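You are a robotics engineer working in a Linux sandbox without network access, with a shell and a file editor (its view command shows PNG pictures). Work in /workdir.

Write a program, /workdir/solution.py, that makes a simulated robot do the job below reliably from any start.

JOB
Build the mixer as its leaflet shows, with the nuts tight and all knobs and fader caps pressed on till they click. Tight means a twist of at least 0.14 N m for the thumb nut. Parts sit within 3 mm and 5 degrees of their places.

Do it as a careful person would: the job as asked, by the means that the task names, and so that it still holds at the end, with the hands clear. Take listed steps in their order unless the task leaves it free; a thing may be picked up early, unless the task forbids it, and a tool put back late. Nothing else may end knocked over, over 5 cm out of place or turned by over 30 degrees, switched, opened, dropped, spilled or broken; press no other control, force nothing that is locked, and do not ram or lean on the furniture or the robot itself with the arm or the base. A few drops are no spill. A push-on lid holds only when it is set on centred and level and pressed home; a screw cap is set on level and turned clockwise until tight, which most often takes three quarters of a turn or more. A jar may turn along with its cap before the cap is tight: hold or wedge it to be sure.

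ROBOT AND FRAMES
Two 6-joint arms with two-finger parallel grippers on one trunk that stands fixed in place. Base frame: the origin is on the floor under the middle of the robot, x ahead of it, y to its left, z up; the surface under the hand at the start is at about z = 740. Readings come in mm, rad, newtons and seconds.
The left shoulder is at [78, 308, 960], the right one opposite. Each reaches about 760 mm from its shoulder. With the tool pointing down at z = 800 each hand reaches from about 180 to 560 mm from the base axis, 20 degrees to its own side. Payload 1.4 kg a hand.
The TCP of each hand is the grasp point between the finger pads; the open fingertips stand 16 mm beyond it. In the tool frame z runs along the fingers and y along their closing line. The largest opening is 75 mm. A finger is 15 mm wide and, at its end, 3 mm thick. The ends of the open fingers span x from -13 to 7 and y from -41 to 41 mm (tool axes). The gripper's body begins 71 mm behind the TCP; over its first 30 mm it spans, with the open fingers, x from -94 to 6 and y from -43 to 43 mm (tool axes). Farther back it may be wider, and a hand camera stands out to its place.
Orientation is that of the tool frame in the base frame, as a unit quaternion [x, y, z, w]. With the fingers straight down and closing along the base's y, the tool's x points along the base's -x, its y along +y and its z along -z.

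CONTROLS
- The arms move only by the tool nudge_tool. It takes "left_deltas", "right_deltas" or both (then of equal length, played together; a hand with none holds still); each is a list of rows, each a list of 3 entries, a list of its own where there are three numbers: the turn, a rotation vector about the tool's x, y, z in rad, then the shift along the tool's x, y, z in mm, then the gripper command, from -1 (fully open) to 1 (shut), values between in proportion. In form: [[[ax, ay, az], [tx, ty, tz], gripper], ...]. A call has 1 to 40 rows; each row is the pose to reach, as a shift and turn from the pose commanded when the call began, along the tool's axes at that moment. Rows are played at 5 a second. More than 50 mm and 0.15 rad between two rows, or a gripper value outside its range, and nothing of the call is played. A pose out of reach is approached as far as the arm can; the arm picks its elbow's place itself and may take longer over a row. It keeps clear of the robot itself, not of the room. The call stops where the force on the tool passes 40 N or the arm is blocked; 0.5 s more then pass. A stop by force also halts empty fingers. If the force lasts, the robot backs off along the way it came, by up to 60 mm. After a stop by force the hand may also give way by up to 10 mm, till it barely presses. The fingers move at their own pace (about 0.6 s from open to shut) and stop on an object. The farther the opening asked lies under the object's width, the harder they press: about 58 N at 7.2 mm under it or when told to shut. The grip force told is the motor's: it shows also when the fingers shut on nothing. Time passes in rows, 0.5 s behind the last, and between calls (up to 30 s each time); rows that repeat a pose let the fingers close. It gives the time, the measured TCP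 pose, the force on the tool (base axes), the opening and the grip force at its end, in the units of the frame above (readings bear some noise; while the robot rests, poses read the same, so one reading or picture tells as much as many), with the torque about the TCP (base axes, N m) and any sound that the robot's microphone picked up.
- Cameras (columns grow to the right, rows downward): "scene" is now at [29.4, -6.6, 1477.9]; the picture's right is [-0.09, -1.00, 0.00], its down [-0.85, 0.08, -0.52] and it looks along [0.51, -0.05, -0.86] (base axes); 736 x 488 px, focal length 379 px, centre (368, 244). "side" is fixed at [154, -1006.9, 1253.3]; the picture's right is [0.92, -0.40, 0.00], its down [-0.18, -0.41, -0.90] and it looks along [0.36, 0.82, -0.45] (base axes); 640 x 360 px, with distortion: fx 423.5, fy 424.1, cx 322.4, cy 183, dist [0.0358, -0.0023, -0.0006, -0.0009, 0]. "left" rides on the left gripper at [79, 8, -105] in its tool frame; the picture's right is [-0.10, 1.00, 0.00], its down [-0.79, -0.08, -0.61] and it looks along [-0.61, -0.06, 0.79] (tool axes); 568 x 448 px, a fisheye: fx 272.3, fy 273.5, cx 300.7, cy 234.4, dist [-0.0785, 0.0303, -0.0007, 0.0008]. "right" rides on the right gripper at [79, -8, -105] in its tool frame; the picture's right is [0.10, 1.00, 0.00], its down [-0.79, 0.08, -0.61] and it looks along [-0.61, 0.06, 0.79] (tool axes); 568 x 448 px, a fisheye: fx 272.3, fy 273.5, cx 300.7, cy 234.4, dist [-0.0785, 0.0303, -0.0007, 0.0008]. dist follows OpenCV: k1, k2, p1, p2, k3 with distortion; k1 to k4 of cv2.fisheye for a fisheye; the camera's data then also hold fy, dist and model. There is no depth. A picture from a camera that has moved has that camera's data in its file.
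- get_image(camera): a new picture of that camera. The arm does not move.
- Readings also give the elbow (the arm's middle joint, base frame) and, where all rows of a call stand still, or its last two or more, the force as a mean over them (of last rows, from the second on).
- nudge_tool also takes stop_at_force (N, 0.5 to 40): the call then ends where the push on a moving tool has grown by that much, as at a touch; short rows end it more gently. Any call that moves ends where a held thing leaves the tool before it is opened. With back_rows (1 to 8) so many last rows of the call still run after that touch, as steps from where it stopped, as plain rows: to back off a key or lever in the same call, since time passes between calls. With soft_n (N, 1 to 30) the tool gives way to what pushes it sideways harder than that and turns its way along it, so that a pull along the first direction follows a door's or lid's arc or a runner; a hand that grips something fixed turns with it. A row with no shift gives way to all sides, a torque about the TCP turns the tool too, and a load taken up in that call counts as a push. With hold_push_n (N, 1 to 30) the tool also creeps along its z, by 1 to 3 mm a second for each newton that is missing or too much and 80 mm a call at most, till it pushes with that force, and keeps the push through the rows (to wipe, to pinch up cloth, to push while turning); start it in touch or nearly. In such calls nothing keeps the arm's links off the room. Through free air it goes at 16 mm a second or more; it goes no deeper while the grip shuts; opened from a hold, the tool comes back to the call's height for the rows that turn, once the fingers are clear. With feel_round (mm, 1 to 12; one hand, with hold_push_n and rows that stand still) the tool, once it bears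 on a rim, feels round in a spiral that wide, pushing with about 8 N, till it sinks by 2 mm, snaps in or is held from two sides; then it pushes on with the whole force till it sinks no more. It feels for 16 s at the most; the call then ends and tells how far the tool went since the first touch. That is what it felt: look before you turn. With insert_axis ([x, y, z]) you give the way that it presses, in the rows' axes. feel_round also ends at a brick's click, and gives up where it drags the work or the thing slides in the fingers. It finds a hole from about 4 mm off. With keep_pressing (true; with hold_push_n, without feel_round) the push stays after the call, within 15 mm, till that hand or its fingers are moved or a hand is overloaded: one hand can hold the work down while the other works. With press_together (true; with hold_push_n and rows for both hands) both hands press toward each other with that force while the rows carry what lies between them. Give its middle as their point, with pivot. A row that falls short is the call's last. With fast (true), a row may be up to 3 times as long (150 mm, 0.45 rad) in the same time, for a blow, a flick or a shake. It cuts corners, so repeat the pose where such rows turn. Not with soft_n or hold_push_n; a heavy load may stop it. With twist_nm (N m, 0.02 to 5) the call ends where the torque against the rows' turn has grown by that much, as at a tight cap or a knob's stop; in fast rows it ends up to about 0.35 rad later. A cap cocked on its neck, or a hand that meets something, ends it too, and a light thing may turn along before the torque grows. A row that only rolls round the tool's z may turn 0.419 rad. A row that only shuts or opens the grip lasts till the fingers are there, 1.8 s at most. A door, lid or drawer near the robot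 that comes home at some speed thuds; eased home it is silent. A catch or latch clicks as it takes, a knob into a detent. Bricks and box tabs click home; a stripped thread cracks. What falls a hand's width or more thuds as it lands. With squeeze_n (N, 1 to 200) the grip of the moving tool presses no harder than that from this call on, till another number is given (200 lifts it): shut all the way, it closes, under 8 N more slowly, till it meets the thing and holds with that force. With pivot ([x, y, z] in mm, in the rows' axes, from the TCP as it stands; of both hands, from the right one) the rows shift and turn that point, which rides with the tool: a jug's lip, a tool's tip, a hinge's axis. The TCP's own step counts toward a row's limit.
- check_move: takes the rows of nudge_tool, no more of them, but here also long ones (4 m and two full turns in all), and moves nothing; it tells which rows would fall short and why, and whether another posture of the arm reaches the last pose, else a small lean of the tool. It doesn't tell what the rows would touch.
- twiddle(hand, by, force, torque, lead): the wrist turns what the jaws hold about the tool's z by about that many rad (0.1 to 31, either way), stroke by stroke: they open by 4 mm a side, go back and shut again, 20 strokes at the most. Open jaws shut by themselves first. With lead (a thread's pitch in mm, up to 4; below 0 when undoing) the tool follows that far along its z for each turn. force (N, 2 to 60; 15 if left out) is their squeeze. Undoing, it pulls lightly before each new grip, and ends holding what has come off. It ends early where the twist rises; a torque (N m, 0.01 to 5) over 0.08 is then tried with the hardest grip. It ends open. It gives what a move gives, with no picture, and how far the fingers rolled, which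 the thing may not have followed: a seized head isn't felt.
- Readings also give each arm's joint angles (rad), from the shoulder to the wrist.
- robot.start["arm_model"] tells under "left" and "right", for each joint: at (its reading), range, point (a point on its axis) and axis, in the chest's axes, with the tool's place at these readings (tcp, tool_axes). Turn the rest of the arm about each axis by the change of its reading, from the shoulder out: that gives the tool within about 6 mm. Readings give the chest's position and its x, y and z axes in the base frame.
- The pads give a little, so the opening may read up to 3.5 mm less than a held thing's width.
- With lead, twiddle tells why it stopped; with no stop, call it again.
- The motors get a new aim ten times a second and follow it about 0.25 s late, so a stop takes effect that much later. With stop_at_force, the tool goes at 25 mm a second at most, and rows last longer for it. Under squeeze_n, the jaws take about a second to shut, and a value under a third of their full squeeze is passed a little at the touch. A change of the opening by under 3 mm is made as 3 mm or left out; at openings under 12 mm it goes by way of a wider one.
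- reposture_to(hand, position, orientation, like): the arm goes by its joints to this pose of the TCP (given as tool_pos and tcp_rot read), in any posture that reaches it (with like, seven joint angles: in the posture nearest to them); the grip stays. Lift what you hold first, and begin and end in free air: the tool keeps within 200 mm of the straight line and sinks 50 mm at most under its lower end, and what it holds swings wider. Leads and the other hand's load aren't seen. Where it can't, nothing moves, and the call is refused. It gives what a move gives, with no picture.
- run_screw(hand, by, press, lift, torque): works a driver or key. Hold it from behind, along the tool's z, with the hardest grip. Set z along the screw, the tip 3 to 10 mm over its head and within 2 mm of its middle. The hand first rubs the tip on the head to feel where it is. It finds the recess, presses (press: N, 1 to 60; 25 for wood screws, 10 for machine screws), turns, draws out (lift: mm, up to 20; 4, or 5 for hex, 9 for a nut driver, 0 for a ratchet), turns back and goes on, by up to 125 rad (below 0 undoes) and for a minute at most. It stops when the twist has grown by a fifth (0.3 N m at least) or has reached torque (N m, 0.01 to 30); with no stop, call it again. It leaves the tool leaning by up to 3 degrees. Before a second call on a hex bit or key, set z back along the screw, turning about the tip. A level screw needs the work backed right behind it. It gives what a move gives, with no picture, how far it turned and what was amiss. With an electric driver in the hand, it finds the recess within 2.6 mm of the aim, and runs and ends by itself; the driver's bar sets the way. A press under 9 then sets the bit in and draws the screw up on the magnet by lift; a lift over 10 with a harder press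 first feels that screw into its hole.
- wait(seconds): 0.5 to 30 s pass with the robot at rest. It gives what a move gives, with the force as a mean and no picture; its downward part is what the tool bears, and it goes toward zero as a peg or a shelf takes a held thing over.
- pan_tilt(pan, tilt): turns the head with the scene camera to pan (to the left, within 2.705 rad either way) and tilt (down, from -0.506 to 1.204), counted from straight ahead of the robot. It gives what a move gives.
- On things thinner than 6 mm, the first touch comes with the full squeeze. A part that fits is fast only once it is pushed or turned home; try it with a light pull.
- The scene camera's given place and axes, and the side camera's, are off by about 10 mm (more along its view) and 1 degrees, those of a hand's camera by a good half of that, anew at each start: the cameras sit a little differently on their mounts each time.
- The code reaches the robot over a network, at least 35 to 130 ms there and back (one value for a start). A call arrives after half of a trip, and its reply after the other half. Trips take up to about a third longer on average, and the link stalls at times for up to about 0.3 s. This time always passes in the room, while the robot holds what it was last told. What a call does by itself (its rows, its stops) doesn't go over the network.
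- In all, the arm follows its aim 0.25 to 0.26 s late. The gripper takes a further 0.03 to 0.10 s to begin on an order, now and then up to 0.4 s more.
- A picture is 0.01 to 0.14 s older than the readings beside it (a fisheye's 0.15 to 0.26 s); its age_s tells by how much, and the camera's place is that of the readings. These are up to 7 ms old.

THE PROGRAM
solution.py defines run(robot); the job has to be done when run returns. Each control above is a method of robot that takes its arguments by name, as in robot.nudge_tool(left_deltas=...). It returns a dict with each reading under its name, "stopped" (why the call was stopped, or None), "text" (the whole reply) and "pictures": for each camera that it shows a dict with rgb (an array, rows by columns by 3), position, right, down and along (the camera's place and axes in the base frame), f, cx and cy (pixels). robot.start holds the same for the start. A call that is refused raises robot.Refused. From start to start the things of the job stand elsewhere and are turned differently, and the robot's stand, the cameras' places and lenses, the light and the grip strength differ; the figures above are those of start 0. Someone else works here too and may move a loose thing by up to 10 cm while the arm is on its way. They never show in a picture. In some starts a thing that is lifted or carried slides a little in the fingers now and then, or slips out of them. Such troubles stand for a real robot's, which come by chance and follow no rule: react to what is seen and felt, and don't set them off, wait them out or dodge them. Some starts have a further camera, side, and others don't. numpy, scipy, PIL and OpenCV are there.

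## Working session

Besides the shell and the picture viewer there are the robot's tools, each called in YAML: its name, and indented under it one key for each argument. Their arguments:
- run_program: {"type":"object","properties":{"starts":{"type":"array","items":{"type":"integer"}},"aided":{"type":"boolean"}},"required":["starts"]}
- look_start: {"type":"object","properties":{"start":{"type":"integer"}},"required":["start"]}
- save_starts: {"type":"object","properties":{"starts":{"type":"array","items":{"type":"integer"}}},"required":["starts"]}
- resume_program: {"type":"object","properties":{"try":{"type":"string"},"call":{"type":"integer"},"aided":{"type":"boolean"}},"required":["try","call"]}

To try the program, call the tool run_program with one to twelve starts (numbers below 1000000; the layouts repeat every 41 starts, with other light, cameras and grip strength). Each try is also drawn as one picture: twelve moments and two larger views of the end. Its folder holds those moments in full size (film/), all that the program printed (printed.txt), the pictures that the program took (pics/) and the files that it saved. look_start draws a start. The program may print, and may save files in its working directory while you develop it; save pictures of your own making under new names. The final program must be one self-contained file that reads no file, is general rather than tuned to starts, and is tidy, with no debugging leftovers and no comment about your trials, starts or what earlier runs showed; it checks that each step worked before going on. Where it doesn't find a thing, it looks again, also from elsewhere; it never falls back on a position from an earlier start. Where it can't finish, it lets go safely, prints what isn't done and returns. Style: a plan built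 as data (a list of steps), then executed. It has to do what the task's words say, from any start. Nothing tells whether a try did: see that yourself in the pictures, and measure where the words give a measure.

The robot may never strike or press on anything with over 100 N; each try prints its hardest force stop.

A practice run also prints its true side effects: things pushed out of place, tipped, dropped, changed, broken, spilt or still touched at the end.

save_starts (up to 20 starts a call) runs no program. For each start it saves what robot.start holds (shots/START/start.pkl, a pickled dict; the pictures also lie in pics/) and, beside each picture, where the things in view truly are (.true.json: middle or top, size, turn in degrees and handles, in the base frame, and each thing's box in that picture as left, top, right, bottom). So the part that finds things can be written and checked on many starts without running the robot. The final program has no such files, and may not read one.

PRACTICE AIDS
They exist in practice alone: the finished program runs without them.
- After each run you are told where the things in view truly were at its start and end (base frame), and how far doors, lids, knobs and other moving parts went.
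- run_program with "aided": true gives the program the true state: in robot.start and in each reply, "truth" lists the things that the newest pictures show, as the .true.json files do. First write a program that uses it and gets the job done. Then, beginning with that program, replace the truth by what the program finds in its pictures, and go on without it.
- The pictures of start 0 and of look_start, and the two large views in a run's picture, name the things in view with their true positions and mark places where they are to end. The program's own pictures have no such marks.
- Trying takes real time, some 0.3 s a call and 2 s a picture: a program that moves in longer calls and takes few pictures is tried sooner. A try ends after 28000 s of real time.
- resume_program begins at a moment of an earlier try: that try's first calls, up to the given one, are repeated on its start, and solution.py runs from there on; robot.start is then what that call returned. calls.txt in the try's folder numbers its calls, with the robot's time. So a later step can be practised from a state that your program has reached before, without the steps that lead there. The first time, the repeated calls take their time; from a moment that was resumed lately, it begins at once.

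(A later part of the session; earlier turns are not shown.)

```bash
cd /workdir; ls; wc -l src/*.py; cat solution.py; cat hx.py
```

```text
__pycache__
cal.pkl
crop.py
dv.py
ed.py
ev.py
exp1.py
full.py
gs.pkl
gs2.pkl
hx.py
ids.sh
kin.py
lg.py
lib.py
mdl.py
mixer.py
mk.sh
mont.py
nh.pkl
nutviews.pkl
o.sh
ob.py
pics
poses.pkl
poses2.pkl
runs
shots
show.py
sm.py
solution.py
src
start0
sv.py
t1.py
t10.py
t11.py
t12.py
t13.py
t14.py
t15.py
t16.py
t17.py
t18.py
t19.py
t2.py
t20.py
t21.py
t22.py
t23.py
t24.py
t25.py
t26.py
t27.py
t28.py
t29.py
t3.py
t30.py
t31.py
t32.py
t33.py
t34.py
t35.py
t36.py
t37.py
t38.py
t39.py
t4.py
t40.py
t41.py
t42.py
t43.py
t44.py
t45.py
t4b.py
t4c.py
t5.py
t6.py
t7.py
t8.py
t9.py
touches.pkl
trk.py
truth.py
v
yb.pkl
   151 src/a_geometry.py
   265 src/b_vision.py
   125 src/c_models.py
   278 src/d_rig.py
   176 src/e_views.py
   162 src/f_bench.py
   341 src/g_planning.py
   316 src/h_work.py
   194 src/i_parts.py
    50 src/j_plan.py
  2058 total
import sys; sys.path.insert(0,'/workdir')
from hx import *
def run(robot):
  with quiet(1):
    M.run(harness(robot))
import json,pickle,time,numpy as np
import mixer as M
from mixer import *
np.set_printoptions(precision=2,suppress=True,linewidth=170)
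class Log:
    def __init__(s,robot): s.r=robot; s.start=robot.start; s.Refused=robot.Refused; s.f=open('log.jsonl','w'); s.n=0; s.t=0; s.w('start',{},robot.start); s.last=robot.start
    def w(s,n,k,r):
        d={a:b for a,b in r.items() if a not in('pictures','text')}; d['extra']=extra(r)
        s.f.write(json.dumps({'n':s.n,'call':n,'args':{a:(len(b) if a.endswith('deltas') else b) for a,b in k.items()},'r':d},default=lambda o:o.tolist())+'\n'); s.f.flush()
    def __getattr__(s,n):
        def f(**k):
            r=getattr(s.r,n)(**k); s.n+=1; s.w(n,k,r); s.last=r; s.t=r.get('time',s.t); return r
        return f
def extra(r): return [l[:400] for l in r['text'].split('\n') if l and not l.startswith(('left_','right_','time','chest','head','left joints','right joints','stops so far','stopped in row'))]
def find(r,n): return [t for t in r['truth'] if t['name']==n]
def say(a,t='',goal=None):
    r=a.rig.robot.last; g=gap_between(a.aim,a.reading) if goal is None else gap_between(goal,a.pose)
    print(t,a.name[0],'#%d'%a.rig.robot.n,'p',a.pose[:3,3].round(1),'e',g[3:].round(1),(g[:3]/DEG).round(1),'F',a.force,'T',a.torque,'op',a.opening,(r.get('stopped') or '')[8:90],*extra(r))
MODELS={'rack':rack_model()+[b for x in RACK_SLOTS for b in card_model(x==22,x,6)]+GROUND,'case':case_model()+GROUND,'plate':plate_model()+GROUND}
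def init(rig,st):
    for n,k,off in(('main card','rack',-22),('mixer case','case',0),('faceplate','plate',0)):
        t=find(st,n)[0]; rig.calibration.put(k,on_table(*t['centre'][:2],t['yaw']*DEG)@shift(off))
    for a in rig.arms: a.find_fingers(Picture(st['pictures'][a.name]))
def see(a,k,slide=40,model=None,others=(),pic=None):
    pic=pic or a.picture(); cal=a.rig.calibration; g=inv(a.camera)@cal.place(k)
    f=locate(pic,model or MODELS[k],g,LOOSE,[a.fingers(),*others],slide); X=inv(a.tool_in_camera)@f.pose
    ok=f.quality>.6 and cal.learn(k,a.reading,a.side,X); W=a.pose@X; d=gap_between(cal.place(k),W)
    print(' see',k,'#%d'%a.rig.robot.n,'q%.2f'%f.quality,len(f.outline),ok,'mis%.0f'%getattr(cal,'misfit',0),'jump',(f.pose@inv(g)@a.tool_in_camera-a.tool_in_camera)[:3,3].round(1),'res',d[3:].round(1),(d[:3]/DEG).round(1))
    return W
def dump(rig,name,**k):
    st=dict(cal=rig.calibration,arms=[{a:b for a,b in vars(x).items() if a!='rig'} for x in rig.arms],k=k); pickle.dump(st,open(f'st_{name}.pkl','wb')); print('DUMP',name,rig.robot.n)
def restore(robot,path):
    st=pickle.load(open(path,'rb')); rig=Rig.__new__(Rig); rig.robot=robot; rig.calibration=st['cal']; rig.arms=[]
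    for d in st['arms']: a=Arm.__new__(Arm); vars(a).update(d); a.rig=rig; rig.arms.append(a)
    rig.left,rig.right=rig.arms; return rig,st['k']
def tip(place,yaw,tilt): return hand_pose(place,yaw*DEG,tilt*DEG)@shift(-1,0,-16)
def held(a,model,guess,t='',pic=None,slide=20):
    pic=pic or a.picture(); f=locate(pic,model,a.tool_in_camera@guess,(.1,.1,.1,10,10,10),[a.fingers()],slide); X=inv(a.tool_in_camera)@f.pose; d=untwist(inv(guess)@X)
    print(' held',t,'#%d'%a.rig.robot.n,'q%.2f'%f.quality,len(f.outline),d[3:].round(1),(d[:3]/DEG).round(1),'world lean',(rotation_vector(inv(levelled(a.pose@X))@a.pose@X)/DEG).round(1)); return X,pic
MODELS['closed']=closed_model()+GROUND
def part_on_table(a,kind,p,yaw=0,slide=30):
    pic=a.picture(); C=a.camera; g=inv(C)@on_table(p[0],p[1],yaw)
    f=locate(pic,PART_MODELS[kind]+GROUND,g,(1e-3,1e-3,.5 if kind=='cap' else 1e-3,30,30,.7),[a.fingers()],slide,roll=0,zoom=0)
    W=C@f.pose; r=W[:3,3]-C[:3,3]; w=C[:3,3]+r*(740-C[2,3])/r[2]
    f=Fit(pic,PART_MODELS[kind]+GROUND,inv(C)@on_table(w[0],w[1],yaw_of(W)),(1e-3,1e-3,.5 if kind=='cap' else 1e-3,30,30,.7),[a.fingers()],spacing=2,reaches=(4,2.5,2)); W=C@f.pose
    print(' part',kind,'#%d'%a.rig.robot.n,'q%.2f'%f.quality,len(f.outline),W[:3,3].round(1),'moved',(W[:2,3]-p[:2]).round(1),'yaw %.1f'%(yaw_of(W)/DEG)); return levelled(W)
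def part_held(a,kind,X,pic=None,sp=(.02,.02,.02,3,3,1)):
    pic=pic or a.picture(); f=Fit(pic,PART_MODELS[kind],a.tool_in_camera@X,sp,[a.fingers()],spacing=2,reaches=(6,4,2.5,2)); Y=inv(a.tool_in_camera)@f.pose; d=untwist(inv(X)@Y)
    print(' held',kind,'#%d'%a.rig.robot.n,'q%.2f'%f.quality,len(f.outline),d[3:].round(1),(d[:3]/DEG).round(1)); return Y,pic
def truly(robot,n,near):
    ts=find(robot.last,n); t=min(ts,key=lambda t:norm(np.subtract(t['centre'][:2],near[:2]))) if ts else None; print(' truth',t and {k:v for k,v in t.items() if k not in('name','size','box')})
import functools,traceback
def trace(robot,cls,names,fmt=None):
    for n in names:
        def wrap_(f,n=n):
            @functools.wraps(f)
            def g(self,*a,**k):
                n0=robot.n
                try: r=f(self,*a,**k)
                except Exception as e: print(f'[{n0}-{robot.n}] {n} RAISED {e!r}'); raise
                print(f'[{n0}-{robot.n}]',n,*[short(x) for x in a],'->',short(r) if r is not None else ''); return r
            return g
        setattr(cls,n,wrap_(getattr(cls,n)))
def short(x):
    if isinstance(x,Arm): return x.name[0].upper()+'(op%.1f)'%x.opening
    if isinstance(x,Part): return '%s(%.0f,%.0f)'%(x.kind,*x.place)
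    if isinstance(x,Transfer): return 'T(%s,%.0f,w%d,tilt%.0f)'%(x.arm.name[0],x.cost,x.width,np.arccos(-x.take[2,2])/DEG)
    if isinstance(x,Load): return x.kind
    if isinstance(x,Seat): return '%s@%d,%d'%(x.kind,*x.home[:2,3])
    if isinstance(x,View): return 'v'+x.arm.name[0]
    if isinstance(x,np.ndarray) and x.shape==(4,4): return '(%.1f,%.1f,%.1f;%.1f)'%(*x[:3,3],yaw_of(x)/DEG)
    if isinstance(x,np.ndarray) and x.ndim==3: return 'path%d>%s'%(len(x),short(x[-1]))
    if isinstance(x,float): return '%.2f'%x
    if isinstance(x,(tuple,list)): return '['+' '.join(short(y) for y in x)+']'
    return str(x)[:60]
def verbose(robot):
    old=Bench.learn
    def learn(self,view,thing,fit):
        before=self.place(thing); ok=old(self,view,thing,fit); W=view.camera@fit.pose; d=gap_between(self.place(thing),W); j=gap_between(before,self.place(thing))
        if self.table is not None or not ok: print('    see',thing,view.arm.name[0],'#%d'%robot.n,'q%.2f'%fit.quality,len(fit.outline),'' if ok else 'REJECTED','jump',j[3:5].round(1),'res',d[3:].round(1),(d[:3]/DEG).round(1))
        return ok
    Bench.learn=learn
    oc=Rig.call
    def call(self,control,**k):
        r=oc(self,control,**k); e=[x for x in extra(r) if not x.startswith('The grip now')]
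        if r.get('stopped') or e: print('    #%d'%robot.n,(r.get('stopped') or '')[:150],*e)
        return r
    Rig.call=call
def keep(w,name):
    pickle.dump(dict(bench={k:v for k,v in vars(w.bench).items() if k!='rig'},arms=[{a:b for a,b in vars(x).items() if a!='rig'} for x in w.rig.arms]),open(f'st_{name}.pkl','wb'))
def revive(cls,robot,path):
    st=pickle.load(open(path,'rb')); w=cls.__new__(cls); rig=w.rig=Rig.__new__(Rig); rig.robot=robot; rig.clicks=0; rig.favourite_roll=0; rig.calibration=st['bench']['calibration']; rig.arms=[]
    for d in st['arms']: a=Arm.__new__(Arm); vars(a).update(d); a.rig=rig; rig.arms.append(a)
    rig.left,rig.right=rig.arms; w.bench=Bench(rig); vars(w.bench).update(st['bench']); w.planner=Planner(w.bench); return w
import contextlib,sys
@contextlib.contextmanager
def quiet(tail=3):
    with open('out.txt','w',buffering=1) as f, contextlib.redirect_stdout(f):
        try: yield
        except Exception: traceback.print_exc(file=sys.stdout)
    print(''.join(l[:200].rstrip()+'\n' for l in open('out.txt').readlines()[-tail:]))
def record(robot):
    old=View.__init__; f=open('views.pkl','wb'); cnt=[0]
    def init(self,arm):
        old(self,arm); pickle.dump(dict(n=robot.n,name=arm.name,position=robot.last['pictures'][arm.name]['position'],tool=self.tool,tic=arm.tool_in_camera,opening=arm.opening,tint=arm.table_tint,load=arm.load and (arm.load.kind,arm.load.pose),things={k:arm.rig.calibration.place(k) for k in Calibration.THINGS},truth=robot.last.get('truth')),f); f.flush()
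    View.__init__=init

def harness(robot):
    robot=Log(robot); verbose(robot); record(robot)
    trace(robot,Handling,'hover pick set_down drag_case slide_in check_card take_plate lay_plate leave_plate check_plate'.split())
    trace(robot,Assembly,'thread press height_on_pin screw_down free_hands put_back'.split())
    oh=Assembly.touch; ot=Assembly.thread; cur=[None]
    def thread(self,arm,seat): cur[0]=seat; return ot(self,arm,seat)
    def touch(self,arm,goal,case):
        r=oh(self,arm,goal,case); off=r[2][:3,3]-cur[0].top[:3,3]; ac=(inv(case)@goal)[:3,1]; print('    held (%.1f,%.1f,%.1f)'%(off@np.cross(ac,UP),off@ac,off[2])); return r
    Assembly.touch=touch; Assembly.thread=thread
    os_=Bench.survey
    def survey(self):
        os_(self); print('SURVEY #%d'%robot.n,*[k+short(self.place(k)) for k in self.things()],*[short(p) for p in self.parts])
    Bench.survey=survey
    oc=M.carry_out; cnt=[0]
    def carry_out(work,title,*a):
        print('STEP',title,'#%d t%.0f'%(robot.n,robot.t)); keep(work,str(robot.n)); return oc(work,title,*a)
    M.carry_out=carry_out
    return robot
def go_on(robot,path,title):
    w=revive(Assembly,robot,path)
    for x in w.rig.arms: x.read(robot.start)
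    plan=make_plan(); k=[p[0] for p in plan].index(title)
    for step in plan[k:]:
        if not M.carry_out(w,*step): print('GAVE UP',step[0]); w.free_hands(); break
    else: print('built')
```

```bash
cd /workdir; cat src/h_work.py
```

```text
# ---------------------------------------------------------------- handling the large things

class Handling:
    """Takes, carries and sets down things, always by what the hand's camera shows just before."""

    def __init__(self, robot):
        self.rig = Rig(robot)
        self.bench = Bench(self.rig)
        self.planner = Planner(self.bench)
        for arm in self.rig.arms:
            arm.find_fingers(Picture(robot.start["pictures"][arm.name]))

    def park(self, arm):
        goal = outlook(arm, *PARKING)
        if norm(gap_between(arm.pose, goal)[3:]) > 40:
            arm.travel(goal)

    def carry(self, arm, goal):
        arm.follow(self.planner.low_way(arm, goal), step=20)

    def hover(self, arm, thing, place, height, within=1.0, width=None):
        """Brings a hand, or what it holds, over a place on a large thing; gives the thing's pose as seen from there."""
        def over(T, height):
            return backed(T @ place @ (inv(arm.load.pose) if arm.load else np.eye(4)), height)

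        if arm.load and arm.load.kind in PART_MODELS:
            self.carry(arm, arm.within_reach(over(self.bench.place(thing), height + 10)))
        else:
            arm.travel(arm.raised(over(self.bench.place(thing), 0)), width)
        for _ in range(6):
            view = View(arm)
            seen = self.bench.sight(view, thing)
            if arm.load:
                self.refit(view, thing, seen, arm.load.pose)
            goal = over(seen, height)
            miss = gap_between(arm.pose, goal)
            if norm(miss[3:]) < within + 1 and norm(miss[:3]) < 1.5 * DEG:
                return seen
            if ease(goal, arm.side) < -0.15:
                raise Trouble(f"the {thing} is out of reach")
            if norm(miss[3:5]) > 12:
                arm.travel(goal)
            arm.settle(goal, within, 1 * DEG, 3, known=norm(miss[3:5]) > 12)
        raise Trouble(f"the hand does not come to rest over the {thing}")

    def refit(self, view, thing, seen, guess):
        """Measures how a card or part sits in the fingers. A part's height is taken from the guess."""
        arm, load = view.arm, view.arm.load
        spread = (0.05, 0.01, 0.01, 1, 4, 4) if load.kind == "card" else (0.01, 0.01, 0.02, 3, 3, 0.2)
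        behind = [view.fingers, (self.bench.model(thing) + GROUND, inv(view.camera) @ seen)]
        fit = Fit(view.picture, load.solids, arm.tool_in_camera @ guess, spread, behind, reaches=(8, 5, 3, 2, 2), spacing=2.0)
        load.pose = inv(arm.tool_in_camera) @ fit.pose if fit.quality > 0.45 else guess
        return fit

    def close_on(self, arm, load):
        arm.grip(0)
        if not load.least < arm.opening < load.most:
            raise Trouble(f"the fingers missed the {load.kind}")
        arm.load = load

    def let_go(self, arm, width, height=CRUISE):
        arm.relax()
        arm.load = None
        arm.grip(width)
        arm.rise(height)

    def pick(self, part, transfer):
        """Takes a loose part off the table or the faceplate."""
        arm, bench = transfer.arm, self.bench
        self.park(self.rig.other(arm))
        before = part.pose
        for aside in ((0, 0, 45), (-20, 50, 85), (-20, -50, 85)):
            arm.travel(arm.within_reach(shift(*aside) @ before @ transfer.take), transfer.width + 12)
            view = View(arm)
            if before[2, 3] > TABLE + 30:
                on_case = inv(bench.place("case")) @ before
                part.pose = levelled(bench.sight(view, "case") @ on_case)
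            else:
                bench.notice(view)
            found = view.find_part(part.kind, part.pose)
            if found is not None:
                break
        else:
            raise Trouble(f"the {part.kind} part is not where it was")
        yaw = wrap(yaw_of(found) - yaw_of(before), np.pi) if part.kind == "cap" else 0.0
        part.pose = pose(about_z(yaw_of(before) + yaw), found[:3, 3])
        over = arm.within_reach(shift(z=17) @ part.pose @ transfer.take)
        arm.move(arm.within_reach(shift(z=aside[2]) @ part.pose @ transfer.take), over)
        arm.settle(over, 1.5, 1.5 * DEG, 3, known=True)
        arm.lower(part.pose @ transfer.take)
        self.close_on(arm, Load(part.kind, PART_MODELS[part.kind], transfer.leave, transfer.width - 4.5, transfer.width + 3))
        bench.parts.remove(part)

    def set_down(self, arm, spot):
        """Stands the part in a hand on the table or the faceplate."""
        goal, kind = spot @ inv(arm.load.pose), arm.load.kind
        self.carry(arm, arm.within_reach(shift(z=14) @ goal))
        arm.settle(shift(z=5) @ goal, 2, 1 * DEG, 2)
        arm.move(shift(z=-3) @ goal, step=3)
        self.let_go(arm, arm.opening + 14)
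        self.bench.parts.append(Part(kind, spot))

    def draw_in(self, part):
        """Slides a part that no hand can take closer to the robot."""
        arm, poses = self.planner.rake(part)
        self.park(self.rig.other(arm))
        arm.travel(arm.within_reach(shift(z=40) @ poses[0]), 0)
        found = View(arm).find_part(part.kind, part.pose)
        if found is None:
            raise Trouble(f"the {part.kind} part is not where it was")
        poses = [arm.within_reach(shift(*found[:2, 3] - part.place) @ T) for T in poses]
        arm.settle(shift(z=10) @ poses[0], 2, 1 * DEG, 4)
        arm.move(*shift(z=-6) @ poses, step=5, rest=2)
        self.let_go(arm, 0)
        self.park(arm)
        self.bench.survey()

    def clear(self, path, half, berth):
        """Moves the loose parts away that a large thing's path would come nearer to than berth."""
        for _ in range(24):
            options = []
            for part in self.planner.in_the_way(path, half, berth):
                spots = self.planner.spots(part, lambda places: outside(path, half, places).min(0) > berth + 14)
                transfers = ((self.planner.transfer(part, spot, 8), spot) for spot in spots[:120:3])
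                options += itertools.islice(((t, spot, part) for t, spot in transfers if np.isfinite(t.cost)), 1)
                if options:
                    break
            if not options:
                return
            transfer, spot, part = options[0]
            self.pick(part, transfer)
            self.set_down(transfer.arm, spot)

    def place_case(self):
        """Draws the case within easy reach of both hands, its faders' side towards the robot."""
        for _ in range(8):
            path = self.planner.case_way()
            if path is None:
                return
            self.clear(path, CASE_HALF, CASE_BERTH)
            self.drag_case(path)
        raise Trouble("the case does not get to its place")

    def drag_case(self, path):
        tracks, arms = self.planner.case_grips(path), self.rig.arms
        self.rig.move({arm: [arm.raised(arm.pose), arm.raised(tracks[arm][0])] for arm in arms}, 22)
        for arm in arms:
            hold = inv(path[0]) @ tracks[arm][0]
            goal = self.hover(arm, "case", hold, 14, 1.5) @ hold
            if norm(gap_between(goal, tracks[arm][0])[3:]) > 20:
                raise Trouble("the case has been moved")
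            arm.lower(goal)
            tracks[arm] = shift(*gap_between(tracks[arm][0], goal)[3:] + 5 * UP) @ tracks[arm]
        self.rig.play({arm: [arm.aim] * 3 for arm in arms}, 0, squeeze_n=200)
        if not all(1.5 < arm.opening < 12 for arm in arms):
            raise Trouble("the fingers missed the case")
        stopped = self.rig.drag(tracks)
        self.rig.move({arm: [shift(z=tracks[arm][0, 2, 3] - 5 - arm.pose[2, 3]) @ arm.pose] for arm in arms}, step=5)
        self.rig.play({arm: [arm.aim] * 3 for arm in arms}, 22)
        reached = norm(tracks[arms[0]][:, :3, 3] - arms[0].pose[:3, 3], axis=1).argmin()
        self.rig.move({arm: [arm.within_reach(shift(z=22) @ arm.pose), arm.raised(arm.pose)] for arm in arms}, step=20)
        self.rig.calibration.put("case", path[reached])
        for arm in arms:
            self.bench.sight(View(arm), "case")
        if stopped:
            raise Trouble("the case stuck on its way")

    def fit_card(self, column):
        """Moves a card from the rack into its slot in the case."""
        bench, main = self.bench, column == 3
        if column in bench.carded:
            return self.check_card(self.rig.left, column)
        self.place_case()
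        slot = MAIN_SLOT if main else min(bench.racked - {MAIN_SLOT})
        start, end = shift(RACK_SLOTS[slot], 0, RACK_FLOOR), shift(COLUMNS[column], 0, CASE_FLOOR)
        arm, hold = self.planner.card_grip(main, bench.place("rack") @ start, bench.place("case") @ end)
        self.park(self.rig.other(arm))
        goal = self.hover(arm, "rack", start @ hold, 44, width=26) @ start @ hold
        arm.lower(goal)
        self.close_on(arm, Load("card", card_model(main), hold, *((0.4, 4) if main else (6, 13))))
        bench.racked.remove(slot)
        arm.load.origin = slot
        arm.move(shift(z=30) @ goal, arm.within_reach(shift(z=65) @ goal), step=12)
        self.slide_in(arm, "case", end)
        bench.carded.add(column)
        self.check_card(arm, column)

    def slide_in(self, arm, thing, seat):
        """Lowers the card in a hand into a slot, presses it home and lets go."""
        for _ in range(4):
            goal = self.hover(arm, thing, seat, 42, 0.8) @ seat @ inv(arm.load.pose)
            arm.move(goal, step=5)
            if gap_between(goal, arm.pose)[5] < 8:
                arm.move(shift(z=-10) @ goal, step=3, rest=2)
                if gap_between(goal, arm.pose)[5] < 2.5:
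                    return self.let_go(arm, 26)
            arm.relax()
            arm.move(arm.within_reach(shift(z=62) @ goal), step=12)
        raise Trouble("the card does not go into its slot")

    def look_at_case(self, arm, anew=False):
        """A view of the case from over it, and the case's pose in that camera's frame."""
        case = self.bench.place("case")
        if anew or outside(case, CASE_HALF, arm.pose[:2, 3])[0] > 25:
            self.park(self.rig.other(arm))
            arm.travel(arm.within_reach(case @ hand_pose((-20 * arm.side, -20, 150), (90 - 30 * arm.side) * DEG, 8 * DEG)))
        view = View(arm)
        return view, inv(view.camera) @ self.bench.sight(view, "case")

    def check_card(self, arm, column):
        view, case = self.look_at_case(arm)
        seat = case @ shift(COLUMNS[column], 0, CASE_FLOOR)
        others = case_model() + [s for k in self.bench.carded - {column} for s in card_model(k == 3, COLUMNS[k], CASE_FLOOR)]
        fit = Fit(view.picture, card_model(column == 3), seat, (0.02, 0.03, 0.02, 3, 3, 3),
                  [view.fingers, (others, case)], reaches=(6, 4, 2.5, 2), spacing=2.5)
        if fit.quality < 0.45 or norm(untwist(inv(seat) @ fit.pose)[3:]) > 4:
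            raise Trouble("the card does not sit in its slot")

    def fit_plate(self):
        """Brings the faceplate within reach, in several moves if need be, and lays it on the case."""
        bench, arm = self.bench, None
        for _ in range(7):
            if bench.closed:
                return self.check_plate(self.rig.left if arm is None else self.rig.other(arm))
            self.place_case()
            arm = self.rig.left if bench.place("plate")[1, 3] > bench.place("case")[1, 3] else self.rig.right
            hold, path, height = self.planner.plate_leg(arm)
            if height == OVER_CASE:
                self.lay_plate(arm, hold, path)
            else:
                self.clear(path[-1:] if height else path, PLATE_HALF, PLATE_BERTH)
                self.park(self.rig.other(arm))
                self.take_plate(arm, hold, path[0], height)
                self.carry_plate(arm, path, height)
                self.leave_plate(arm, path[-1])
        raise Trouble("the faceplate does not get onto the case")

    def take_plate(self, arm, hold, expected, height):
        seen = self.hover(arm, "plate", hold, 36, 1.5, 28)
        if norm(gap_between(seen, expected)[3:5]) > 20:
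            raise Trouble("the faceplate has been moved")
        arm.lower(seen @ hold)
        self.close_on(arm, Load("plate", plate_model(), hold, 3, 14))
        if height:
            arm.move(arm.within_reach(shift(z=OVER_PARTS) @ seen @ hold), step=10)
            view = View(arm)
            fit = locate(view.picture, plate_model(), view.held[0][1], (0.1, 0.1, 0.1, 10, 10, 10), [view.fingers], 25)
            held = inv(arm.tool_in_camera) @ fit.pose
            if fit.quality < 0.6 or (arm.pose @ held)[2, 3] < TABLE + 15:
                raise Trouble("the faceplate does not hang in the fingers")
            arm.load.pose = held

    def carry_plate(self, arm, path, height):
        goals = [arm.within_reach(shift(z=height) @ T @ inv(arm.load.pose)) for T in path]
        if height:
            arm.settle(goals[0], 5, 1 * DEG, 3)
        if arm.move(*goals, step=20, rest=3)["stopped"] if height else self.rig.drag({arm: goals}):
            raise Trouble("the faceplate met something")

    def leave_plate(self, arm, place):
        arm.move(shift(z=-3) @ place @ inv(arm.load.pose), step=6, rest=2)
        self.rig.calibration.put("plate", arm.pose @ arm.load.pose)
        self.let_go(arm, 28)
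        self.bench.sight(View(arm), "plate")

    def lay_plate(self, arm, hold, path):
        """One hand lays the faceplate over the shafts and studs while the other one's camera watches."""
        bench, watcher = self.bench, self.rig.other(arm)
        self.park(arm)
        post = bench.place("case") @ hand_pose((-120 * watcher.side, -40, 178), 90 * DEG, 20 * DEG)
        watcher.travel(watcher.within_reach(post), FULL_OPENING)
        self.take_plate(arm, hold, path[0], OVER_CASE)
        case = bench.sight(View(watcher), "case")
        if norm(gap_between(case, path[-1])[3:5]) > 20:
            raise Trouble("the case has been moved")
        self.carry_plate(arm, path, OVER_CASE)

        def watch():
            view = View(watcher)
            fit = locate(view.picture, plate_model(), inv(view.camera) @ arm.pose @ arm.load.pose, LOOSE, [view.fingers], 25)
            if fit.quality < 0.55:
                raise Trouble("the faceplate is not to be seen over the case")
            arm.load.pose = inv(arm.pose) @ view.camera @ fit.pose
            return inv(case) @ view.camera @ fit.pose

        def goal(height):
            return case @ shift(z=height) @ inv(arm.load.pose)

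        corners = np.array([(x, y, 0) for x, y in STUDS])
        watch()
        for _ in range(3):
            for _ in range(5):
                arm.settle(goal(SHAFT_TOP + 5), 0.6, 0.3 * DEG, 4)
                off = apply(watch(), corners) - corners - (SHAFT_TOP + 5) * UP
                if norm(off[:, :2], axis=1).max() < 1.1 and abs(off[:, 2]).max() < 3:
                    break
            for height in (STUD_TOP + 3, PLATE_FOOT + 4, PLATE_FOOT - 5):
                arm.move(goal(height), step=3, rest=2)
                if apply(watch(), corners)[:, 2].max() > max(height + 7, PLATE_FOOT + 3):
                    break
            else:
                self.let_go(arm, 28)
                bench.closed = True
                return
            arm.move(goal(SHAFT_TOP + 10), step=5)
            watch()
        raise Trouble("the faceplate does not go over the shafts")

    def check_plate(self, arm):
        view, case = self.look_at_case(arm)
        seat = case @ shift(z=PLATE_FOOT)
        fit = Fit(view.picture, plate_model(), seat, LOOSE, [view.fingers])
        if fit.quality < 0.6 or norm(untwist(inv(seat) @ fit.pose)[3:]) > 3:
            raise Trouble("the faceplate does not lie flat on the case")
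```

```bash
cd /workdir; cat src/d_rig.py src/j_plan.py
```

```text
# ---------------------------------------------------------------- the robot

LOOSE = (0.2, 0.2, 0.2, 50, 50, 50)
FULL_OPENING = 75.0
CRUISE = 130.0  # the height over the table at which the TCP clears everything of the kit
TRIM_LIMIT = np.array([0.1, 0.1, 0.1, 15, 15, 15])
BACKDROP = ([box((-5e3, 5e3), (-5e3, 5e3), (900, 910), (120, 125, 130), (120, 125, 130), tracked=False)], np.eye(4))


class Calibration:
    """A Kalman filter for the errors of both arms' readings and the places of the large things."""

    ARM_SPREAD = np.array([0.03, 0.03, 0.04, 0.06, 0.04, 0.05, 0.002, 0.006, 0.012, 0.012, 0.004, 0.008])
    NOISE = np.diag([0.004, 0.004, 0.003, 1.2, 1.2, 1.0]) ** 2
    THINGS = ("case", "rack", "plate")

    def __init__(self):
        self.state = np.zeros(2 * len(self.ARM_SPREAD) + 3 * len(self.THINGS))
        self.covariance = np.diag(np.r_[self.ARM_SPREAD, self.ARM_SPREAD, np.ones(3 * len(self.THINGS))] ** 2)
        for side in SIGNS:  # the fingertips are only some millimetres from where they are read
            self.update(self.effects(hand_pose((420, 200 * side, 850), 0, 0), side)[3:], np.zeros(3), 25 * np.eye(3))

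    def update(self, H, surprise, noise):
        S = H @ self.covariance @ H.T + noise
        if surprise @ np.linalg.solve(S, surprise) > 60:
            return False
        gain = self.covariance @ H.T @ inv(S)
        self.state += gain @ surprise
        self.covariance -= gain @ S @ gain.T
        return True

    def slot(self, thing):
        first = 2 * len(self.ARM_SPREAD) + 3 * self.THINGS.index(thing)
        return slice(first, first + 3)

    def place(self, thing):
        return on_table(*self.state[self.slot(thing)])

    def put(self, thing, T, spread=30.0):
        slot = self.slot(thing)
        self.state[slot] = *T[:2, 3], yaw_of(T)
        self.covariance[slot], self.covariance[:, slot] = 0, 0
        self.covariance[slot, slot] = np.diag([spread, spread, spread / 200]) ** 2

    def loosen(self, thing, spread):
        slot = self.slot(thing)
        self.covariance[slot, slot] += np.diag([spread, spread, spread / 150]) ** 2

    def effects(self, reading, side):
        """How joint offsets, sag under the arm's weight and a leaning base would move the tool."""
        q = backward(reading, side)
        J = forward(q, side)[1]
        lever = -(J[5] + np.cross(J[:3].T, reading[:3, :3] @ [-35, 0, -100])[:, 2]) / 100
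        lever[1:3] += np.array([5.8 * np.sin(q[1]), 0]) + 1.8 * np.sin(q[1] + q[2] - FOREARM_BEND)
        arm = reading[:3, 3] - ARM_BASE * [1, side, 1]
        H, first = np.zeros((6, len(self.state))), len(self.ARM_SPREAD) * (side < 0)
        H[:, first:first + len(self.ARM_SPREAD)] = np.c_[J, (J * lever)[:, 1:5],
                                                         np.vstack([np.eye(3), np.cross(np.eye(3), arm).T])[:, :2]]
        return H

    def true_pose(self, reading, side):
        return moved(reading, self.effects(reading, side) @ self.state)

    def reading_for(self, T, side):
        reading = T
        for _ in range(4):
            reading = moved(T, -self.effects(reading, side) @ self.state)
        return reading

    def learn(self, thing, reading, side, thing_in_tool, height=0.0):
        """Takes in one sighting; says whether it agreed with what is known."""
        place, slot = self.place(thing) @ shift(z=height), self.slot(thing)
        seen = place @ inv(thing_in_tool)
        surprise = gap_between(self.true_pose(reading, side), seen)
        H = self.effects(reading, side)
        H[3:5, slot][:, :2] = -np.eye(2)
        H[:, slot.stop - 1] = -np.r_[UP, np.cross(UP, seen[:3, 3] - place[:3, 3])]
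        return self.update(H, surprise, self.NOISE)


class Load:
    """What a hand holds: its model, its pose in the tool's frame and the range of its width in the fingers."""

    def __init__(self, kind, solids, hold, least, most):
        self.kind, self.solids, self.pose, self.least, self.most = kind, solids, inv(hold), least, most
        self.origin = None  # of a card: its slot in the rack


class Arm:
    """One arm with its gripper and camera. Its goals are true poses; `aim` is what it was last told."""

    def __init__(self, rig, name, side):
        self.rig, self.name, self.side = rig, name, side
        self.read(rig.robot.start)
        self.aim, self.width = self.reading, self.opening
        self.trim, self.table_tint, self.load = np.zeros(6), None, None
        self.tool_in_camera = inv(Picture(rig.robot.start["pictures"][name]).pose) @ self.reading

    def read(self, reply):
        turn, place = reply[self.name + "_tcp_rot"], reply[self.name + "_tool_pos"]
        self.reading = pose(Rotation.from_quat(turn).as_matrix(), place)
        self.opening = reply[self.name + "_opening"]
        self.force = np.array(reply[self.name + "_wrist_force"])
        self.torque = np.array(reply[self.name + "_torque"])

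    @property
    def pose(self):
        return self.rig.calibration.true_pose(self.reading, self.side)

    @property
    def camera(self):
        return self.pose @ inv(self.tool_in_camera)

    def aim_for(self, goal):
        return moved(self.rig.calibration.reading_for(goal, self.side), self.trim)

    def move(self, *goals, **options):
        return self.rig.move({self: goals}, **options)

    def settle(self, goal, within=0.8, turn=0.5 * DEG, tries=5, known=False):
        """Goes to a goal and takes out what friction and sag leave over. known: it was told to go there."""
        for k in range(tries):
            if k or not known:
                self.move(goal)
            miss = gap_between(self.pose, goal)
            if norm(miss[3:]) < within and norm(miss[:3]) < turn:
                break
            if k < tries - 1:
                self.trim = np.clip(self.trim + 0.8 * miss, -TRIM_LIMIT, TRIM_LIMIT)

    def drop_to(self, goal):
        """Comes down to a goal from above, again and again until friction leaves the hand right there."""
        for _ in range(5):
            self.move(shift(z=8) @ goal, goal, step=4.1)
            miss = gap_between(self.pose, goal)
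            self.trim = np.clip(self.trim + 0.8 * miss, -TRIM_LIMIT, TRIM_LIMIT)
            if norm(miss[3:5]) < 0.6 and abs(miss[5]) < 1.5:
                break

    def within_reach(self, T):
        """The pose T, drawn back towards the shoulder if the arm cannot take it with ease."""
        inward = ARM_BASE[:2] * [1, self.side] - T[:2, 3]
        for back in range(0, 160, 2):
            nearer = shift(*(inward * back / norm(inward))) @ T
            if ease(nearer, self.side) > 0:
                return nearer
        raise Trouble(f"the {self.name} arm does not reach")

    def raised(self, T, height=CRUISE):
        return self.within_reach(shift(z=max(0, TABLE + height - T[2, 3])) @ T)

    def way_to(self, goal, height=CRUISE, step=35):
        """Up, across by even turns of the joints, and down."""
        start = self.pose if self.pose[2, 3] > TABLE + height else self.raised(self.pose, height)
        end = self.raised(goal, height)
        a, b = backward(start, self.side), backward(end, self.side)
        count = int(max(norm(gap_between(start, end)[3:]) / step, abs(b - a).max() / 0.12)) + 1
        return [forward(a + (b - a) * k / count, self.side)[0] for k in range(count + 1)] + [goal]

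    def follow(self, way, width=None, **options):
        if self.move(*way, width=width, **options)["stopped"]:
            raise Trouble(f"the {self.name} arm was stopped on its way")

    def travel(self, goal, width=None):
        self.follow(self.way_to(goal), width)

    def lower(self, goal):
        """Goes the last bit of the way gently, and gives up if the hand meets something."""
        self.move(goal, step=6, stop_at_force=20)
        if norm(gap_between(self.pose, goal)[3:]) > 4.5:
            self.move(goal, step=3, stop_at_force=12)
            if norm(gap_between(self.pose, goal)[3:]) > 4.5:
                raise Trouble(f"the {self.name} hand met something")
        self.settle(goal, 1.2, 1 * DEG, 2, known=True)

    def relax(self):
        """Takes the push off whatever the hand touches; the arm springs back by about 0.3 mm a newton."""
        for _ in range(3):
            self.move(shift(z=0.5 + 0.3 * max(self.force[2], 0)) @ self.pose, step=4, rest=2)
            if self.force[2] < 6:
                break

    def rise(self, height=CRUISE):
        clear = self.within_reach(backed(self.pose, 24))
        self.move(clear, self.raised(clear, height), step=20)

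    def grip(self, width, squeeze=200):
        return self.rig.play({self: [self.aim] * (7 if squeeze < 200 else 3)}, width, squeeze_n=squeeze)

    def picture(self):
        return self.rig.picture(self.name)

    def fingers(self):
        return finger_model(self.opening), self.tool_in_camera

    def carried(self):
        return [(self.load.solids, self.tool_in_camera @ self.load.pose)] if self.load else []

    def find_fingers(self, picture):
        """Learns from the fingers' outline how the camera really sits on the gripper."""
        fit = locate(picture, finger_model(self.opening), self.tool_in_camera, (0.008, 0.008, 0.008, 5, 5, 5),
                     [BACKDROP], slide=35, roll=0, zoom=0.12)
        if fit.quality > 0.7:
            self.tool_in_camera = fit.pose


class Rig:
    """The robot's controls, with both arms' readings kept up to date."""

    def __init__(self, robot):
        self.robot, self.calibration, self.clicks = robot, Calibration(), 0
        self.favourite_roll = 0.0
        self.left, self.right = self.arms = Arm(self, "left", 1), Arm(self, "right", -1)

    def other(self, arm):
        return self.left if arm is self.right else self.right

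    def call(self, control, **arguments):
        reply = getattr(self.robot, control)(**arguments)
        for arm in self.arms:
            arm.read(reply)
        self.clicks += any(sound in str(reply.get("heard")) for sound in ("snap", "click"))
        return reply

    def check_loads(self, reply):
        for arm in self.arms:
            if arm.load and (arm.opening < arm.load.least or "left the tool" in (reply["stopped"] or "")):
                lost, arm.load = arm.load, None
                raise Trouble(f"the {lost.kind} slipped out of the {arm.name} hand")

    def picture(self, camera):
        return Picture(self.robot.get_image(camera=camera)["pictures"][camera])

    def move(self, routes, width=None, step=40.0, turn=0.14, rest=1, **options):
        """Takes each arm through its goals on straight lines, together; the grip changes on the way."""
        aims = {arm: [arm.aim] + [arm.aim_for(goal) for goal in goals] for arm, goals in routes.items()}
        paths = {arm: [] for arm in routes}
        for leg in range(min(map(len, routes.values()))):
            gaps = {arm: gap_between(*aims[arm][leg:leg + 2]) for arm in routes}
            count = int(max(max(norm(gap[:3]) / turn, norm(gap[3:]) / step) for gap in gaps.values())) + 1
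            for arm, gap in gaps.items():
                paths[arm] += [moved(aims[arm][leg], gap * (k + 1) / count) for k in range(count)]
        return self.play({arm: path + [aims[arm][-1]] * rest for arm, path in paths.items()}, width, **options)

    def drag(self, routes):
        """Follows routes against friction, a stretch at a time; says whether the hands were stopped.

        A hand that sinks under its route is raised, or it would dig in. At the end the hands make up what they trail.
        """
        lags = {arm: np.zeros(3) for arm in routes}
        for last in range(0, min(map(len, routes.values())) + 3, 4):
            stretches = {arm: np.array(goals[max(last - 3, 0):last + 1]) for arm, goals in routes.items()}
            if self.move({arm: shift(z=lags[arm][2]) @ goals for arm, goals in stretches.items()}, step=14, rest=2)["stopped"]:
                return True
            for arm, goals in stretches.items():
                lags[arm] = np.clip(gap_between(arm.pose, goals[-1])[3:] + lags[arm] * UP, (-35, -35, 0), (35, 35, 22))
        ends = {arm: [shift(*lags[arm]) @ goals[-1]] for arm, goals in routes.items()}
        return max(norm(lag[:2]) for lag in lags.values()) > 5 and bool(self.move(ends, step=10, rest=3)["stopped"])

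    def play(self, paths, width=None, **options):
        for first in range(0, max(map(len, paths.values())), 40):
            rows = {}
            for arm, path in paths.items():
                widths = np.broadcast_to(arm.width if width is None else width, len(path))[first:first + 40]
                steps, arm.width = [untwist(inv(arm.aim) @ aim) for aim in path[first:first + 40]], widths[-1]
                grips = np.clip(1 - 2 * widths / FULL_OPENING, -1, 1).tolist()
                rows[arm.name + "_deltas"] = [[s[:3].tolist(), s[3:].tolist(), grip] for s, grip in zip(steps, grips)]
            reply = self.call("nudge_tool", **rows, **options)
            if "out of reach" in reply["text"]:
                reply["stopped"] = reply["stopped"] or "out of reach"
            for arm, path in paths.items():
                arm.aim = arm.reading if reply["stopped"] else path[first:first + 40][-1]
            self.check_loads(reply)
            if reply["stopped"]:
                break
        return reply




# ---------------------------------------------------------------- the plan

ROLLS = (0.0, 0.8, -0.8, 0.4, -0.4)  # the wrists' favourite roll in each attempt at a step, so that no two are alike
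CHANNELS = COLUMNS[:3]


def make_plan():
    """The leaflet's steps: what each is called, the method that does it and that method's arguments."""
    return [
        ("case in front of the robot", Assembly.place_case),
        *[(f"card of channel {k + 1}", Assembly.fit_card, k) for k in range(3)],
        ("main card", Assembly.fit_card, 3),
        ("faceplate", Assembly.fit_plate),
        *[(f"thumb nut {k + 1}", Assembly.fit_nut, Seat("nut", x, y)) for k, (x, y) in enumerate(STUDS)],
        *[(f"red gain knob {k + 1}", Assembly.fit_knob, Seat("red", x, GAIN_ROW)) for k, x in enumerate(CHANNELS)],
        *[(f"blue tone knob {k + 1}", Assembly.fit_knob, Seat("blue", x, TONE_ROW)) for k, x in enumerate(CHANNELS)],
        ("black main knob", Assembly.fit_knob, Seat("black", COLUMNS[3], MAIN_ROW)),
        ("yellow knob", Assembly.fit_knob, Seat("yellow", COLUMNS[3], GAIN_ROW)),
        *[(f"fader cap {k + 1}", Assembly.fit_knob, Seat("cap", x, FADER_ROW)) for k, x in enumerate(CHANNELS)],
        ("last look", Assembly.inspect),
    ]


def carry_out(work, title, action, *arguments):
    """Does one step; after a setback it frees the hands, looks round again and has another go."""
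    for attempt, work.rig.favourite_roll in enumerate(ROLLS):
        try:
            if attempt or work.bench.table is None:
                work.free_hands()
                work.bench.survey()
            action(work, *arguments)
            return True
        except (Trouble, ValueError, work.rig.robot.Refused) as trouble:
            print(f"{title}: {trouble}")
    return False


def run(robot):
    work, plan = Assembly(robot), make_plan()
    for done, step in enumerate(plan):
        if not carry_out(work, *step):
            try:
                work.free_hands()
            except (Trouble, ValueError, robot.Refused) as trouble:
                print(f"while letting go: {trouble}")
            print("Not done:", ", ".join(title for title, *_ in plan[done:]))
            return
    print("The mixer is built.")
```

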